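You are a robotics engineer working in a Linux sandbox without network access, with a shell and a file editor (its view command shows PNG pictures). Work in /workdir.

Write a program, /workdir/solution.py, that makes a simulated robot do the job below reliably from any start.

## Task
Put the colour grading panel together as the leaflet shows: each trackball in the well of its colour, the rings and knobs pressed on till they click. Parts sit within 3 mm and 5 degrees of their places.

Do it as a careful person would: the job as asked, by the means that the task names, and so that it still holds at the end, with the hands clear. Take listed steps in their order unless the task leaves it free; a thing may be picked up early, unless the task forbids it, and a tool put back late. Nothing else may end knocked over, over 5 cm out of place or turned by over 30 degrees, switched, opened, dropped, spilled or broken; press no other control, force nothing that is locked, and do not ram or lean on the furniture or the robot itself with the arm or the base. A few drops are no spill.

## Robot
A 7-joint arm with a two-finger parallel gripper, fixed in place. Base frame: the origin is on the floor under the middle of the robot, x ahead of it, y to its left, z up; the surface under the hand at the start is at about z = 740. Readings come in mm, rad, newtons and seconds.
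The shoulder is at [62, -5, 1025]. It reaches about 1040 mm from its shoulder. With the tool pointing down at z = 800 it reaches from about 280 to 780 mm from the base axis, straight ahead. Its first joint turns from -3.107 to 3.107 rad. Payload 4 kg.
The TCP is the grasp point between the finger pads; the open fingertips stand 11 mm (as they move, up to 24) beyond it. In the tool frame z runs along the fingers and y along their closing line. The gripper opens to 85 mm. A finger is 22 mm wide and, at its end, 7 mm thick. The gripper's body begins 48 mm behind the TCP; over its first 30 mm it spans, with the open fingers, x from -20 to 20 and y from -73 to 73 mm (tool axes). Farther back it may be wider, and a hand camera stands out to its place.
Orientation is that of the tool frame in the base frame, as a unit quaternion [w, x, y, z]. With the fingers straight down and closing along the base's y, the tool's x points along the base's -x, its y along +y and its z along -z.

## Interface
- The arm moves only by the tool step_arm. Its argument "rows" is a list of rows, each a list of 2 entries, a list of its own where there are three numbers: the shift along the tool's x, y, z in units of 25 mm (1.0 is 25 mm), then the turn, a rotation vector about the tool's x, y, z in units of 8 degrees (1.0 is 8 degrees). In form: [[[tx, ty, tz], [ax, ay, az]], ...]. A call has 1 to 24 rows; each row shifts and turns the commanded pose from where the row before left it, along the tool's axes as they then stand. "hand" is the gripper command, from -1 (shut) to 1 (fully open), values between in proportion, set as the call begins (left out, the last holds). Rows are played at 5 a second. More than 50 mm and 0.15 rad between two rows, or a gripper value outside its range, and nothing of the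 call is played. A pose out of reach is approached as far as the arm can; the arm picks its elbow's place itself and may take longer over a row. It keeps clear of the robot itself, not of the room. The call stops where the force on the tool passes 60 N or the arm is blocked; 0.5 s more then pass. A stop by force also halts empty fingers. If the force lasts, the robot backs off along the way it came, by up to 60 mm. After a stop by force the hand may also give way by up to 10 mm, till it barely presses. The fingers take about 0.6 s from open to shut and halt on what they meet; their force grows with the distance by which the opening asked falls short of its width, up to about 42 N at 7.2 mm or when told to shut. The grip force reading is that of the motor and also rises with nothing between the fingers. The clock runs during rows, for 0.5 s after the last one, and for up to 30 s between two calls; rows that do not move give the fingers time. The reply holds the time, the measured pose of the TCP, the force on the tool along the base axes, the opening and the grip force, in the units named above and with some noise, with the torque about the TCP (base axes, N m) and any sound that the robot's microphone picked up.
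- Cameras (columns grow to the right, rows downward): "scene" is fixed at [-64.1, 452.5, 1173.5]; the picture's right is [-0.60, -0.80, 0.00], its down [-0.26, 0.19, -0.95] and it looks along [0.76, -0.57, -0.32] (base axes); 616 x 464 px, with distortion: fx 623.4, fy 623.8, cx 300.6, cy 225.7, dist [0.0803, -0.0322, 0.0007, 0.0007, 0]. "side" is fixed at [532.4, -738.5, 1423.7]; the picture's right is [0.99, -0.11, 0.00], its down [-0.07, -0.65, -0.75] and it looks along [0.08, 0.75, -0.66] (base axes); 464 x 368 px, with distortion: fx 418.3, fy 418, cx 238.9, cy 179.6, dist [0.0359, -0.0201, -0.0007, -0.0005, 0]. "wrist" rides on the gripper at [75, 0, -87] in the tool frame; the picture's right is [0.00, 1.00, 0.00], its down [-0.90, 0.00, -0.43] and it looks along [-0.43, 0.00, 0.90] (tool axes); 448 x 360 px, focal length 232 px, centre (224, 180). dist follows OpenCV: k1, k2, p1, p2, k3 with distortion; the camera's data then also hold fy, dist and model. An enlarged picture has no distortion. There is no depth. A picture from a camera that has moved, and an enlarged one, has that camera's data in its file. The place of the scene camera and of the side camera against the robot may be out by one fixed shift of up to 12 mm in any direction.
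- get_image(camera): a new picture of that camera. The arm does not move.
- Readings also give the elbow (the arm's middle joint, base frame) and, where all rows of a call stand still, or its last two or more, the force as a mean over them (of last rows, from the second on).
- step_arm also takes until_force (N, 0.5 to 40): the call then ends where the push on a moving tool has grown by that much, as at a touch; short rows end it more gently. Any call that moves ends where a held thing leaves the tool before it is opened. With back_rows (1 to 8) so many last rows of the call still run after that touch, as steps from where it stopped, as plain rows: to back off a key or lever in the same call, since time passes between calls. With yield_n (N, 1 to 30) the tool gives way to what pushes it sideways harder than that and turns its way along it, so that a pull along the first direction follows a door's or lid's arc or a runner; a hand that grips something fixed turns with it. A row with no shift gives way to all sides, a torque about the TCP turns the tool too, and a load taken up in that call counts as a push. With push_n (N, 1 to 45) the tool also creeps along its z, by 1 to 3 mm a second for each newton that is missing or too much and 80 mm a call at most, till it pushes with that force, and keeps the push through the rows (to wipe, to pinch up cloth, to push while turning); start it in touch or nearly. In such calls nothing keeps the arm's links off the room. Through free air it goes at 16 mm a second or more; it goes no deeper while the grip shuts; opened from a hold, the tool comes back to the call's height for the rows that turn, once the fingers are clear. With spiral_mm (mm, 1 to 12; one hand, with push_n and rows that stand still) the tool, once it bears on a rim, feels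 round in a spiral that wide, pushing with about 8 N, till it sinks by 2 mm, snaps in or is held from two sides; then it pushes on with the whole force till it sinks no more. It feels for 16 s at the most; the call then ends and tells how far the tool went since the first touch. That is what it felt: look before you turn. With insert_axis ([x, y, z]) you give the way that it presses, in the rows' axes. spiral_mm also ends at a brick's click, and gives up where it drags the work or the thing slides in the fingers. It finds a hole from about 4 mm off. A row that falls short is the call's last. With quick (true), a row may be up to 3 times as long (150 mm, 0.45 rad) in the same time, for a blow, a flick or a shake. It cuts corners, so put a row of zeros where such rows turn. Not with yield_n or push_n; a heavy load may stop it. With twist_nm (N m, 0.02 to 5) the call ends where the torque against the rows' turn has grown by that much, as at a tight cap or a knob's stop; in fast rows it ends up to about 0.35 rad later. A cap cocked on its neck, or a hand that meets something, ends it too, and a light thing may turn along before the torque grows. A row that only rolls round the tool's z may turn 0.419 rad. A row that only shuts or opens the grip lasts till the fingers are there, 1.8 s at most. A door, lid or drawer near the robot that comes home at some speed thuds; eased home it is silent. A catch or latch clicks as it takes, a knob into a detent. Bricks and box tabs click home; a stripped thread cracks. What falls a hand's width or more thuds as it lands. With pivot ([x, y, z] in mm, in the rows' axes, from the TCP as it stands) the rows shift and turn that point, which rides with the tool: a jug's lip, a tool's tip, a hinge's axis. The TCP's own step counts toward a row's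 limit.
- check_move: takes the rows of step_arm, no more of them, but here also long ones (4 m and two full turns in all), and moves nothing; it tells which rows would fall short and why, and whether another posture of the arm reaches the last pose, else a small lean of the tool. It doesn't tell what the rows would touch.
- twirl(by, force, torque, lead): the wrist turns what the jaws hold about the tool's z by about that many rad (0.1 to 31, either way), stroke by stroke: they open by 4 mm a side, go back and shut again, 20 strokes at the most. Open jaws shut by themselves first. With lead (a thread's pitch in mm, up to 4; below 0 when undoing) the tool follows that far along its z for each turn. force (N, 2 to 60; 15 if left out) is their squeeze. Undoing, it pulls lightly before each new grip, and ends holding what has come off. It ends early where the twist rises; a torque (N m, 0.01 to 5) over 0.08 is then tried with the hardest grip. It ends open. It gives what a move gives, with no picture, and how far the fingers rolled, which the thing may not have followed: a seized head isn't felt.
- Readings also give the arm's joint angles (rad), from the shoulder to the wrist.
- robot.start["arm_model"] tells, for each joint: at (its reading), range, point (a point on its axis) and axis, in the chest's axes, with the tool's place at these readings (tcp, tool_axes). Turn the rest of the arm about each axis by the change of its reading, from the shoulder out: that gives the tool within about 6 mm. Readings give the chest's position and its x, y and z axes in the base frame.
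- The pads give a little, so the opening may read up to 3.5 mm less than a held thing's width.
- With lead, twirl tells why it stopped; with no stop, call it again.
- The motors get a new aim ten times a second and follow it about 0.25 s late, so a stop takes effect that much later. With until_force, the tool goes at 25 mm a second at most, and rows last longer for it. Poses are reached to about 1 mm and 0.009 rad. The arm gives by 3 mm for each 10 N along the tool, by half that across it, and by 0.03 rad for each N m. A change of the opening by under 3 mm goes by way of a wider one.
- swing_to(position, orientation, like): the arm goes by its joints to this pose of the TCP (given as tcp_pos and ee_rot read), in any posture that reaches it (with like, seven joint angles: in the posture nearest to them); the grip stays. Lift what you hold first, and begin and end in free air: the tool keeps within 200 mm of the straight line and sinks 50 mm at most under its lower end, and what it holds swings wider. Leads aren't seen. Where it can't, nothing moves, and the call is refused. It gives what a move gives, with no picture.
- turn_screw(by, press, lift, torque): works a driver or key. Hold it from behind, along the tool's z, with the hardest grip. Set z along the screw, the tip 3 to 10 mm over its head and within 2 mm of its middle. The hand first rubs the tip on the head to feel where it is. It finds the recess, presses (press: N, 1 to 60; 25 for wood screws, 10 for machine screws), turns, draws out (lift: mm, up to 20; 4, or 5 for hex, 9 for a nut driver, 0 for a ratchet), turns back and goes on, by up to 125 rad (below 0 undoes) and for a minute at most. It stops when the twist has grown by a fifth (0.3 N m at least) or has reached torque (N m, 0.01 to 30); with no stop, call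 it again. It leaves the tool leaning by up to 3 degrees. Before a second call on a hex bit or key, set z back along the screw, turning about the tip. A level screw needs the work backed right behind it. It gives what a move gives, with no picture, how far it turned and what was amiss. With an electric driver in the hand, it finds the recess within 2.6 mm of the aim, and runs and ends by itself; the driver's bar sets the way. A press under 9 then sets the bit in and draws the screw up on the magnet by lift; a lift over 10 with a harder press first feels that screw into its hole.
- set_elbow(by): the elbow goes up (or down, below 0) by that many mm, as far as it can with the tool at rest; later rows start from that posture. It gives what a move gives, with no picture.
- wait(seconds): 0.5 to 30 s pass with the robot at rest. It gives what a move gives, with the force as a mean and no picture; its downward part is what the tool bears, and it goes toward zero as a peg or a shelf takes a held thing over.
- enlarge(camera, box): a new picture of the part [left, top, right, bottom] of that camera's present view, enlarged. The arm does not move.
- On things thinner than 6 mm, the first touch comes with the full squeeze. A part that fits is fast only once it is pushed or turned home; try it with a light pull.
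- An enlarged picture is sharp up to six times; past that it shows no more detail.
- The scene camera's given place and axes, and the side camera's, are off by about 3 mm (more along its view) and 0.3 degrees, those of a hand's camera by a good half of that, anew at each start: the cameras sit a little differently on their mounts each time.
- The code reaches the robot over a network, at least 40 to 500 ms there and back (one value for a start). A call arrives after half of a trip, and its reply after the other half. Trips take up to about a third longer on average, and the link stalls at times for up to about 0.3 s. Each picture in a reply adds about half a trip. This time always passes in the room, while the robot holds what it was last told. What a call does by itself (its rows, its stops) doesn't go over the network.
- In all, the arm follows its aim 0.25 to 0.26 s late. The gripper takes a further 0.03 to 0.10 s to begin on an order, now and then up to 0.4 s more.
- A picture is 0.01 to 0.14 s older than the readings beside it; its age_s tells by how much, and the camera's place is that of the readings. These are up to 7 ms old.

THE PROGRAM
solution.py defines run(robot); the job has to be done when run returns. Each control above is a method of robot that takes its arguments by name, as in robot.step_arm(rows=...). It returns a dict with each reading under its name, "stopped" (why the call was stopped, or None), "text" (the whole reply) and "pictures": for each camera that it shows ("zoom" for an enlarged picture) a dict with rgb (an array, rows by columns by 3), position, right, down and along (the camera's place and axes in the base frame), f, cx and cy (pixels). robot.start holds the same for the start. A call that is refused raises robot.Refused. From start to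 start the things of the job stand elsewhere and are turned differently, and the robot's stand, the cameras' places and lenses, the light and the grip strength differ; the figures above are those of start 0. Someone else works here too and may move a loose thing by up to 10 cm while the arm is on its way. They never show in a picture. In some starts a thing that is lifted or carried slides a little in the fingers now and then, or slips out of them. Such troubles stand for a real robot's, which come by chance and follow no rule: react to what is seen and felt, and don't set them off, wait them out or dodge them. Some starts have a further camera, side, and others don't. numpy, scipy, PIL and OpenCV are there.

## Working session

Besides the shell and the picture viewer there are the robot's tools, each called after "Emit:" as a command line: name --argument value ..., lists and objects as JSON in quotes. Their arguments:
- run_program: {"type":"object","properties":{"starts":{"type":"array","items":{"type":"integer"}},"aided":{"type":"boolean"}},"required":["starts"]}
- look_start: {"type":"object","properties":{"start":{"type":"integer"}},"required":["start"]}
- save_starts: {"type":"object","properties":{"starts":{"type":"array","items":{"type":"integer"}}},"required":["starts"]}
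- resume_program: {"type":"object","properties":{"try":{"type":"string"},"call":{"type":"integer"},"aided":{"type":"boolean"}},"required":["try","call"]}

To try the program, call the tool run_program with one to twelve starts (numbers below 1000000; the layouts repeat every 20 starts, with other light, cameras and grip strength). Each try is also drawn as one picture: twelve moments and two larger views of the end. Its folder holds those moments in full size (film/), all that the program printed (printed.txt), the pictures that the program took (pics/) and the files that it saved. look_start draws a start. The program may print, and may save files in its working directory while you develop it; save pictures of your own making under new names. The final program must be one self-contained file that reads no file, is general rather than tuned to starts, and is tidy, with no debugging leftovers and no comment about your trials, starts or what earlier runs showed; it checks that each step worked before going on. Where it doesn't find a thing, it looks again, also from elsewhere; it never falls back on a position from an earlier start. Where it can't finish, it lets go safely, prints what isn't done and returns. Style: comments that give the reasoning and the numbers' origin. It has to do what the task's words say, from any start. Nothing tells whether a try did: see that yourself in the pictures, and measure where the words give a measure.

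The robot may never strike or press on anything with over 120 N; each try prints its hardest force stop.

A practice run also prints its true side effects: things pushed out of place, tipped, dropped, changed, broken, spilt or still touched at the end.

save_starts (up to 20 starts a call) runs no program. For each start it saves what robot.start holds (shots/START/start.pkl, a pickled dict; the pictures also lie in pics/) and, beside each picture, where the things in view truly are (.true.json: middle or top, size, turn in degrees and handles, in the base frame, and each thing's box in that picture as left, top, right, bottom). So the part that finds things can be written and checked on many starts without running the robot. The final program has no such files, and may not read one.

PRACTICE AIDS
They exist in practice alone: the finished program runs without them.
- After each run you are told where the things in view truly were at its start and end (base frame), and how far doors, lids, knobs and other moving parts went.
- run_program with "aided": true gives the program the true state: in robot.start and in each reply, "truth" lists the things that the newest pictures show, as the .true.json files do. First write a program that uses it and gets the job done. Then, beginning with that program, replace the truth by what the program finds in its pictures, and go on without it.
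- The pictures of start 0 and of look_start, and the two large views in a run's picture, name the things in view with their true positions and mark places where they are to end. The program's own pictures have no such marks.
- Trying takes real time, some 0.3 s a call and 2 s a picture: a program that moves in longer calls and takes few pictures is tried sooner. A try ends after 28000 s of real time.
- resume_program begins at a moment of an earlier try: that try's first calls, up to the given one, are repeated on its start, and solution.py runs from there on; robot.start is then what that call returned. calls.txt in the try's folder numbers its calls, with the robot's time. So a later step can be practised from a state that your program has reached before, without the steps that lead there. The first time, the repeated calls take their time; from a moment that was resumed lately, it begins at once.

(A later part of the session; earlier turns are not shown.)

Emit:
run_program --starts '[61,62,67,69,71,72,78,79,63,73,75,64]'

```text
start 61: the program ran to its end; ended at 410 s after 239 calls; force stops 0; side effects: none; picture: runs/018_start61/film.png
truly, at the start (base frame, mm): blue trackball middle [679.0, 203.0, 769.0], turned 20.0 degrees; green trackball middle [585.0, 291.0, 769.0], turned 157.0 degrees; red trackball middle [717.0, 292.0, 769.0], turned 7.0 degrees; trackball ring middle [558.0, -266.0, 758.0], turned -127.0 degrees; trackball ring middle [528.0, -141.0, 758.0], turned -65.0 degrees; trackball ring middle [709.0, -212.0, 758.0], turned -174.0 degrees; panel knob middle [648.0, -191.0, 760.0], turned -30.0 degrees; panel knob middle [800.0, 27.0, 749.0], turned 112.0 degrees; panel knob middle [481.0, -17.0, 749.0], turned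 10.0 degrees; panel knob middle [474.0, -212.0, 749.0], turned 13.0 degrees; panel parts board middle [640.0, 30.0, 761.0], turned -90.0 degrees; grading panel middle [685.0, 30.0, 771.0], turned -90.0 degrees
truly, at the end (base frame, mm): blue trackball middle [656.0, 116.0, 784.0], turned -30.0 degrees; green trackball middle [655.0, 30.0, 784.0], turned 126.0 degrees; red trackball middle [655.0, -55.0, 784.0], turned -13.0 degrees; trackball ring middle [655.0, -55.0, 786.0], turned -98.0 degrees; trackball ring middle [655.0, 115.0, 786.0], turned -15.0 degrees; trackball ring middle [655.0, 30.0, 786.0], turned -165.0 degrees; panel knob middle [727.0, -5.0, 790.0], turned -8.0 degrees; panel knob middle [727.0, 135.0, 790.0], turned 121.0 degrees; panel knob middle [727.0, 65.0, 790.0], turned 20.0 degrees; panel knob middle [727.0, -75.0, 790.0], turned 23.0 degrees; grading panel middle [685.0, 30.0, 771.0], turned -90.0 degrees; panel parts board middle [640.0, 30.0, 761.0], turned -90.0 degrees; grading panel leaflet middle [968.0, 93.0, 873.0], turned -85.0 degrees
[172] Trying again: the fingers missed the ring.
[403] The panel is together.

start 62: the program ran to its end; ended at 350 s after 232 calls; force stops 0; side effects: none; picture: runs/018_start62/film.png
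truly, at the start (base frame, mm): blue trackball middle [223.0, 529.0, 758.0], turned 6.0 degrees; green trackball middle [291.0, 627.0, 769.0], turned 134.0 degrees; red trackball middle [568.0, 433.0, 758.0], turned -102.0 degrees; trackball ring middle [287.0, 210.0, 758.0], turned 148.0 degrees; trackball ring middle [496.0, 82.0, 758.0], turned -100.0 degrees; trackball ring middle [267.0, 77.0, 755.0], turned -106.0 degrees; panel knob middle [360.0, 636.0, 760.0], turned -174.0 degrees; panel knob middle [523.0, 549.0, 760.0], turned -32.0 degrees; panel knob middle [311.0, 288.0, 760.0], turned -87.0 degrees; panel knob middle [296.0, 514.0, 760.0], turned -43.0 degrees; grading panel middle [435.0, 380.0, 771.0], turned -90.0 degrees; panel parts board middle [390.0, 380.0, 761.0], turned -90.0 degrees
truly, at the end (base frame, mm): blue trackball middle [404.0, 465.0, 784.0], turned 46.0 degrees; green trackball middle [404.0, 380.0, 784.0], turned 114.0 degrees; red trackball middle [404.0, 295.0, 784.0], turned 148.0 degrees; trackball ring middle [405.0, 465.0, 786.0], turned 158.0 degrees; trackball ring middle [405.0, 380.0, 786.0], turned -60.0 degrees; trackball ring middle [405.0, 295.0, 786.0], turned -88.0 degrees; panel knob middle [477.0, 275.0, 790.0], turned 146.0 degrees; panel knob middle [477.0, 485.0, 790.0], turned -32.0 degrees; panel knob middle [477.0, 345.0, 790.0], turned -97.0 degrees; panel knob middle [477.0, 415.0, 790.0], turned -62.0 degrees; grading panel middle [435.0, 380.0, 771.0], turned -90.0 degrees; panel parts board middle [390.0, 380.0, 761.0], turned -90.0 degrees; grading panel leaflet middle [724.0, 442.0, 873.0], turned -95.0 degrees
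[347] The panel is together.

start 67: the program ran to its end; ended at 332 s after 224 calls; force stops 0; side effects: none; picture: runs/018_start67/film.png
truly, at the start (base frame, mm): blue trackball middle [470.0, -40.0, 769.0], turned 158.0 degrees; green trackball middle [510.0, -107.0, 769.0], turned 92.0 degrees; red trackball middle [763.0, -212.0, 758.0], turned -46.0 degrees; trackball ring middle [434.0, -138.0, 754.0], turned -17.0 degrees; trackball ring middle [466.0, -416.0, 756.0], turned -20.0 degrees; trackball ring middle [580.0, -377.0, 758.0], turned -91.0 degrees; panel knob middle [524.0, -58.0, 760.0], turned 44.0 degrees; panel knob middle [746.0, 31.0, 749.0], turned -56.0 degrees; panel knob middle [528.0, 153.0, 760.0], turned 109.0 degrees; panel knob middle [511.0, -288.0, 760.0], turned -29.0 degrees
truly, at the end (base frame, mm): blue trackball middle [605.0, -35.0, 784.0], turned 168.0 degrees; green trackball middle [605.0, -119.0, 784.0], turned 73.0 degrees; red trackball middle [604.0, -205.0, 784.0], turned -56.0 degrees; trackball ring middle [605.0, -35.0, 786.0], turned 23.0 degrees; trackball ring middle [605.0, -205.0, 786.0], turned 49.0 degrees; trackball ring middle [605.0, -120.0, 786.0], turned -21.0 degrees; panel knob middle [677.0, -85.0, 790.0], turned 44.0 degrees; panel knob middle [677.0, -15.0, 790.0], turned -56.0 degrees; panel knob middle [677.0, -225.0, 790.0], turned 61.0 degrees; panel knob middle [677.0, -155.0, 790.0], turned -9.0 degrees; grading panel middle [635.0, -120.0, 771.0], turned -90.0 degrees; panel parts board middle [590.0, -120.0, 761.0], turned -90.0 degrees; grading panel leaflet middle [926.0, -109.0, 873.0], turned -93.0 degrees
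[329] The panel is together.

start 69: the program ran to its end; ended at 457 s after 259 calls; force stops 0; side effects: none; picture: runs/018_start69/film.png
truly, at the start (base frame, mm): blue trackball middle [471.0, 310.0, 769.0], turned -172.0 degrees; green trackball middle [533.0, 284.0, 769.0], turned -54.0 degrees; red trackball middle [701.0, 272.0, 758.0], turned 65.0 degrees; trackball ring middle [416.0, -174.0, 758.0], turned 3.0 degrees; trackball ring middle [540.0, -180.0, 758.0], turned 90.0 degrees; trackball ring middle [631.0, -226.0, 758.0], turned -61.0 degrees; panel knob middle [655.0, 201.0, 760.0], turned 33.0 degrees; panel knob middle [450.0, 101.0, 760.0], turned 94.0 degrees; panel knob middle [713.0, 195.0, 749.0], turned 152.0 degrees; panel knob middle [727.0, 76.0, 749.0], turned -47.0 degrees; grading panel middle [585.0, 30.0, 771.0], turned -90.0 degrees; panel parts board middle [540.0, 30.0, 761.0], turned -90.0 degrees; grading panel leaflet middle [876.0, 14.0, 873.0], turned -89.0 degrees
truly, at the end (base frame, mm): blue trackball middle [554.0, 115.0, 784.0], turned 158.0 degrees; green trackball middle [555.0, 30.0, 784.0], turned -124.0 degrees; red trackball middle [554.0, -55.0, 784.0], turned 25.0 degrees; trackball ring middle [555.0, 30.0, 786.0], turned 20.0 degrees; trackball ring middle [555.0, 115.0, 786.0], turned 159.0 degrees; trackball ring middle [555.0, -55.0, 786.0], turned -51.0 degrees; panel knob middle [627.0, 135.0, 790.0], turned 45.0 degrees; panel knob middle [627.0, -5.0, 790.0], turned 74.0 degrees; panel knob middle [627.0, -75.0, 790.0], turned 161.0 degrees; panel knob middle [627.0, 65.0, 790.0], turned -57.0 degrees; grading panel middle [585.0, 30.0, 771.0], turned -90.0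 degrees; panel parts board middle [540.0, 30.0, 761.0], turned -90.0 degrees; grading panel leaflet middle [876.0, 14.0, 873.0], turned -89.0 degrees
[178] Trying again: the ring slipped out.
[236] Trying again: the ring slipped out.
[450] The panel is together.

start 71: the program ran to its end; ended at 398 s after 251 calls; force stops 0; side effects: none; picture: runs/018_start71/film.png
truly, at the start (base frame, mm): blue trackball middle [797.0, 206.0, 758.0], turned 176.0 degrees; green trackball middle [708.0, 299.0, 769.0], turned -99.0 degrees; red trackball middle [518.0, 310.0, 769.0], turned 65.0 degrees; trackball ring middle [546.0, -277.0, 756.0], turned 49.0 degrees; trackball ring middle [543.0, -175.0, 758.0], turned 45.0 degrees; trackball ring middle [723.0, -211.0, 758.0], turned -87.0 degrees; panel knob middle [507.0, 169.0, 760.0], turned -115.0 degrees; panel knob middle [465.0, 129.0, 749.0], turned 4.0 degrees; panel knob middle [480.0, -17.0, 749.0], turned -69.0 degrees; panel knob middle [472.0, 246.0, 750.0], turned -82.0 degrees; panel parts board middle [640.0, 30.0, 761.0], turned -90.0 degrees; grading panel middle [685.0, 30.0, 771.0], turned -90.0 degrees
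truly, at the end (base frame, mm): blue trackball middle [655.0, 115.0, 784.0], turned -175.0 degrees; green trackball middle [655.0, 30.0, 784.0], turned -119.0 degrees; red trackball middle [655.0, -55.0, 784.0], turned 36.0 degrees; trackball ring middle [655.0, -55.0, 786.0], turned 111.0 degrees; trackball ring middle [655.0, 115.0, 786.0], turned 75.0 degrees; trackball ring middle [655.0, 30.0, 786.0], turned -67.0 degrees; panel knob middle [727.0, 135.0, 790.0], turned -125.0 degrees; panel knob middle [727.0, -5.0, 790.0], turned -15.0 degrees; panel knob middle [727.0, 65.0, 790.0], turned -59.0 degrees; panel knob middle [727.0, -75.0, 790.0], turned -5.0 degrees; grading panel middle [685.0, 30.0, 771.0], turned -90.0 degrees; panel parts board middle [640.0, 30.0, 761.0], turned -90.0 degrees; grading panel leaflet middle [975.0, -50.0, 873.0], turned -80.0 degrees
[394] The panel is together.

start 72: the program ran to its end; ended at 379 s after 245 calls; force stops 0; side effects: none; picture: runs/018_start72/film.png
truly, at the start (base frame, mm): blue trackball middle [529.0, -9.0, 758.0], turned -77.0 degrees; green trackball middle [558.0, -222.0, 769.0], turned 152.0 degrees; red trackball middle [711.0, 146.0, 769.0], turned 180.0 degrees; trackball ring middle [585.0, -416.0, 758.0], turned -74.0 degrees; trackball ring middle [770.0, -416.0, 758.0], turned 1.0 degrees; trackball ring middle [847.0, -328.0, 754.0], turned 159.0 degrees; panel knob middle [615.0, -265.0, 760.0], turned 40.0 degrees; panel knob middle [587.0, -158.0, 760.0], turned -67.0 degrees; panel knob middle [571.0, 143.0, 760.0], turned -80.0 degrees; panel knob middle [766.0, 83.0, 760.0], turned 141.0 degrees; panel parts board middle [690.0, -120.0, 761.0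], turned -90.0 degrees; grading panel middle [735.0, -120.0, 771.0], turned -90.0 degrees
truly, at the end (base frame, mm): blue trackball middle [705.0, -35.0, 784.0], turned -77.0 degrees; green trackball middle [705.0, -120.0, 784.0], turned 163.0 degrees; red trackball middle [706.0, -205.0, 784.0], turned 70.0 degrees; trackball ring middle [705.0, -120.0, 786.0], turned -44.0 degrees; trackball ring middle [705.0, -35.0, 786.0], turned 2.0 degrees; trackball ring middle [705.0, -205.0, 786.0], turned 179.0 degrees; panel knob middle [777.0, -155.0, 790.0], turned 61.0 degrees; panel knob middle [777.0, -85.0, 790.0], turned -57.0 degrees; panel knob middle [777.0, -225.0, 790.0], turned -122.0 degrees; panel knob middle [777.0, -15.0, 790.0], turned 131.0 degrees; grading panel middle [735.0, -120.0, 771.0], turned -90.0 degrees; panel parts board middle [690.0, -120.0, 761.0], turned -90.0 degrees; grading panel leaflet middle [985.0, -48.0, 873.0], turned -83.0 degrees
[376] The panel is together.

start 78: the program ran to its end; ended at 354 s after 225 calls; force stops 0; side effects: none; picture: runs/018_start78/film.png
truly, at the start (base frame, mm): blue trackball middle [664.0, 135.0, 769.0], turned -83.0 degrees; green trackball middle [478.0, 146.0, 769.0], turned -109.0 degrees; red trackball middle [709.0, 14.0, 758.0], turned 149.0 degrees; trackball ring middle [407.0, -279.0, 758.0], turned 90.0 degrees; trackball ring middle [441.0, -167.0, 758.0], turned -91.0 degrees; trackball ring middle [612.0, -418.0, 758.0], turned -94.0 degrees; panel knob middle [402.0, 105.0, 760.0], turned 25.0 degrees; panel knob middle [412.0, -105.0, 760.0], turned 35.0 degrees; panel knob middle [642.0, -360.0, 760.0], turned 37.0 degrees; panel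 knob middle [729.0, -264.0, 749.0], turned -81.0 degrees; panel parts board middle [540.0, -120.0, 761.0], turned -90.0 degrees; grading panel middle [585.0, -120.0, 771.0], turned -90.0 degrees
truly, at the end (base frame, mm): blue trackball middle [554.0, -35.0, 784.0], turned -83.0 degrees; green trackball middle [554.0, -120.0, 784.0], turned -138.0 degrees; red trackball middle [555.0, -205.0, 784.0], turned 96.0 degrees; trackball ring middle [555.0, -120.0, 786.0], turned 120.0 degrees; trackball ring middle [555.0, -35.0, 786.0], turned -71.0 degrees; trackball ring middle [555.0, -205.0, 786.0], turned -83.0 degrees; panel knob middle [627.0, -225.0, 790.0], turned -16.0 degrees; panel knob middle [627.0, -15.0, 790.0], turned 55.0 degrees; panel knob middle [627.0, -155.0, 790.0], turned 58.0 degrees; panel knob middle [627.0, -85.0, 790.0], turned -100.0 degrees; grading panel middle [585.0, -120.0, 771.0], turned -90.0 degrees; panel parts board middle [540.0, -120.0, 761.0], turned -90.0 degrees; grading panel leaflet middle [878.0, -100.0, 873.0], turned -97.0 degrees
[351] The panel is together.

start 79: the program ran to its end; ended at 400 s after 274 calls; force stops 0; side effects: none; picture: runs/018_start79/film.png
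truly, at the start (base frame, mm): blue trackball middle [713.0, 177.0, 769.0], turned -137.0 degrees; green trackball middle [806.0, 117.0, 758.0], turned 22.0 degrees; red trackball middle [513.0, 83.0, 769.0], turned 174.0 degrees; trackball ring middle [534.0, -354.0, 758.0], turned -27.0 degrees; trackball ring middle [717.0, -280.0, 758.0], turned 175.0 degrees; trackball ring middle [537.0, -160.0, 758.0], turned 54.0 degrees; panel knob middle [749.0, 135.0, 760.0], turned -136.0 degrees; panel knob middle [474.0, -31.0, 750.0], turned -82.0 degrees; panel knob middle [826.0, -2.0, 749.0], turned 104.0 degrees; panel knob middle [481.0, 131.0, 749.0], turned -115.0 degrees
truly, at the end (base frame, mm): blue trackball middle [655.0, 15.0, 784.0], turned -156.0 degrees; green trackball middle [656.0, -70.0, 784.0], turned 12.0 degrees; red trackball middle [655.0, -155.0, 784.0], turned 154.0 degrees; trackball ring middle [655.0, -155.0, 786.0], turned 3.0 degrees; trackball ring middle [655.0, -70.0, 786.0], turned -175.0 degrees; trackball ring middle [655.0, 15.0, 786.0], turned 66.0 degrees; panel knob middle [727.0, 35.0, 790.0], turned -137.0 degrees; panel knob middle [727.0, -175.0, 790.0], turned 134.0 degrees; panel knob middle [727.0, -35.0, 790.0], turned 104.0 degrees; panel knob middle [727.0, -105.0, 790.0], turned -124.0 degrees; grading panel middle [685.0, -70.0, 771.0], turned -90.0 degrees; panel parts board middle [640.0, -70.0, 761.0], turned -90.0 degrees; grading panel leaflet middle [963.0, -155.0, 873.0], turned -87.0 degrees
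[148] Trying again: the fingers missed the ring.
[397] The panel is together.

start 63: the program ran to its end; ended at 378 s after 248 calls; force stops 0; side effects: none; picture: runs/018_start63/film.png
truly, at the start (base frame, mm): blue trackball middle [431.0, 170.0, 769.0], turned 107.0 degrees; green trackball middle [369.0, -16.0, 758.0], turned -118.0 degrees; red trackball middle [463.0, 23.0, 769.0], turned 10.0 degrees; trackball ring middle [667.0, -336.0, 758.0], turned -3.0 degrees; trackball ring middle [410.0, -241.0, 758.0], turned 88.0 degrees; trackball ring middle [541.0, -372.0, 757.0], turned -16.0 degrees; panel knob middle [698.0, -34.0, 749.0], turned -87.0 degrees; panel knob middle [429.0, -351.0, 760.0], turned -126.0 degrees; panel knob middle [549.0, 95.0, 760.0], turned -91.0 degrees; panel knob middle [598.0, -390.0, 750.0], turned -5.0 degrees; panel parts board middle [540.0, -70.0, 761.0], turned -90.0 degrees; grading panel middle [585.0, -70.0, 771.0], turned -90.0 degrees
truly, at the end (base frame, mm): blue trackball middle [555.0, 16.0, 784.0], turned 81.0 degrees; green trackball middle [554.0, -70.0, 784.0], turned -126.0 degrees; red trackball middle [555.0, -155.0, 784.0], turned -9.0 degrees; trackball ring middle [555.0, -70.0, 786.0], turned 56.0 degrees; trackball ring middle [555.0, 15.0, 786.0], turned 118.0 degrees; trackball ring middle [555.0, -155.0, 786.0], turned 58.0 degrees; panel knob middle [627.0, -35.0, 790.0], turned -107.0 degrees; panel knob middle [627.0, -105.0, 790.0], turned -96.0 degrees; panel knob middle [627.0, 35.0, 790.0], turned -161.0 degrees; panel knob middle [627.0, -175.0, 790.0], turned 16.0 degrees; grading panel middle [585.0, -70.0, 771.0], turned -90.0 degrees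; panel parts board middle [540.0, -70.0, 761.0], turned -90.0 degrees; grading panel leaflet middle [887.0, -114.0, 873.0], turned -90.0 degrees
[375] The panel is together.

start 73: the program ran to its end; ended at 376 s after 256 calls; force stops 0; side effects: none; picture: runs/018_start73/film.png
truly, at the start (base frame, mm): blue trackball middle [681.0, 199.0, 769.0], turned -178.0 degrees; green trackball middle [555.0, 80.0, 769.0], turned 149.0 degrees; red trackball middle [505.0, 242.0, 769.0], turned -48.0 degrees; trackball ring middle [523.0, -143.0, 758.0], turned 122.0 degrees; trackball ring middle [525.0, -49.0, 758.0], turned -50.0 degrees; trackball ring middle [714.0, -278.0, 755.0], turned -129.0 degrees; panel knob middle [514.0, -214.0, 760.0], turned 29.0 degrees; panel knob middle [532.0, 25.0, 760.0], turned -149.0 degrees; panel knob middle [815.0, 137.0, 749.0], turned -81.0 degrees; panel knob middle [476.0, 91.0, 750.0], turned -97.0 degrees
truly, at the end (base frame, mm): blue trackball middle [655.0, 116.0, 784.0], turned 123.0 degrees; green trackball middle [655.0, 30.0, 784.0], turned 139.0 degrees; red trackball middle [654.0, -55.0, 784.0], turned -77.0 degrees; trackball ring middle [655.0, 30.0, 786.0], turned 142.0 degrees; trackball ring middle [655.0, 115.0, 786.0], turned -30.0 degrees; trackball ring middle [655.0, -55.0, 786.0], turned -87.0 degrees; panel knob middle [727.0, -5.0, 790.0], turned 59.0 degrees; panel knob middle [727.0, 65.0, 790.0], turned -137.0 degrees; panel knob middle [727.0, 135.0, 790.0], turned -70.0 degrees; panel knob middle [727.0, -75.0, 790.0], turned 91.0 degrees; grading panel middle [685.0, 30.0, 771.0], turned -90.0 degrees; panel parts board middle [640.0, 30.0, 761.0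], turned -90.0 degrees; grading panel leaflet middle [981.0, 48.0, 873.0], turned -98.0 degrees
[374] The panel is together.

start 75: the program ran to its end; ended at 430 s after 247 calls; force stops 0; side effects: none; picture: runs/018_start75/film.png
truly, at the start (base frame, mm): blue trackball middle [512.0, -109.0, 769.0], turned -22.0 degrees; green trackball middle [420.0, -40.0, 758.0], turned -85.0 degrees; red trackball middle [567.0, 244.0, 769.0], turned -75.0 degrees; trackball ring middle [480.0, -301.0, 758.0], turned 83.0 degrees; trackball ring middle [497.0, -208.0, 758.0], turned -100.0 degrees; trackball ring middle [673.0, -327.0, 756.0], turned 128.0 degrees; panel knob middle [559.0, -222.0, 760.0], turned -47.0 degrees; panel knob middle [727.0, 221.0, 760.0], turned 23.0 degrees; panel knob middle [437.0, -128.0, 749.0], turned 80.0 degrees; panel knob middle [429.0, 64.0, 750.0], turned -93.0 degrees; grading panel middle [635.0, -20.0, 771.0], turned -90.0 degrees; panel parts board middle [590.0, -20.0, 761.0], turned -90.0 degrees
truly, at the end (base frame, mm): blue trackball middle [605.0, 65.0, 784.0], turned -2.0 degrees; green trackball middle [605.0, -20.0, 784.0], turned -77.0 degrees; red trackball middle [605.0, -105.0, 784.0], turned -163.0 degrees; trackball ring middle [605.0, -20.0, 786.0], turned 123.0 degrees; trackball ring middle [605.0, 65.0, 786.0], turned -70.0 degrees; trackball ring middle [605.0, -105.0, 786.0], turned 166.0 degrees; panel knob middle [677.0, 15.0, 790.0], turned -27.0 degrees; panel knob middle [677.0, 85.0, 790.0], turned 33.0 degrees; panel knob middle [677.0, -55.0, 790.0], turned 79.0 degrees; panel knob middle [677.0, -125.0, 790.0], turned 120.0 degrees; grading panel middle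 [635.0, -20.0, 771.0], turned -90.0 degrees; panel parts board middle [590.0, -20.0, 761.0], turned -90.0 degrees; grading panel leaflet middle [917.0, -88.0, 873.0], turned -87.0 degrees
[425] The panel is together.

start 64: the program ran to its end; ended at 437 s after 267 calls; force stops 0; side effects: none; picture: runs/018_start64/film.png
truly, at the start (base frame, mm): blue trackball middle [777.0, 161.0, 769.0], turned -161.0 degrees; green trackball middle [569.0, 154.0, 769.0], turned -44.0 degrees; red trackball middle [475.0, 129.0, 758.0], turned -34.0 degrees; trackball ring middle [519.0, -206.0, 758.0], turned 133.0 degrees; trackball ring middle [647.0, -281.0, 758.0], turned -154.0 degrees; trackball ring middle [537.0, -92.0, 758.0], turned 156.0 degrees; panel knob middle [547.0, 213.0, 760.0], turned 42.0 degrees; panel knob middle [486.0, 37.0, 750.0], turned 94.0 degrees; panel knob middle [554.0, -298.0, 760.0], turned 170.0 degrees; panel knob middle [481.0, -295.0, 749.0], turned -23.0 degrees
truly, at the end (base frame, mm): blue trackball middle [655.0, 65.0, 784.0], turned -151.0 degrees; green trackball middle [655.0, -20.0, 784.0], turned -67.0 degrees; red trackball middle [655.0, -105.0, 784.0], turned -54.0 degrees; trackball ring middle [655.0, -20.0, 786.0], turned 153.0 degrees; trackball ring middle [655.0, -105.0, 786.0], turned -75.0 degrees; trackball ring middle [654.0, 65.0, 787.0], turned 178.0 degrees; panel knob middle [727.0, 85.0, 790.0], turned 112.0 degrees; panel knob middle [727.0, -125.0, 790.0], turned -71.0 degrees; panel knob middle [727.0, 15.0, 790.0], turned -160.0 degrees; panel knob middle [727.0, -55.0, 790.0], turned -23.0 degrees; grading panel middle [685.0, -20.0, 771.0], turned -90.0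 degrees; panel parts board middle [640.0, -20.0, 761.0], turned -90.0 degrees; grading panel leaflet middle [957.0, -35.0, 873.0], turned -82.0 degrees
[433] The panel is together.
```

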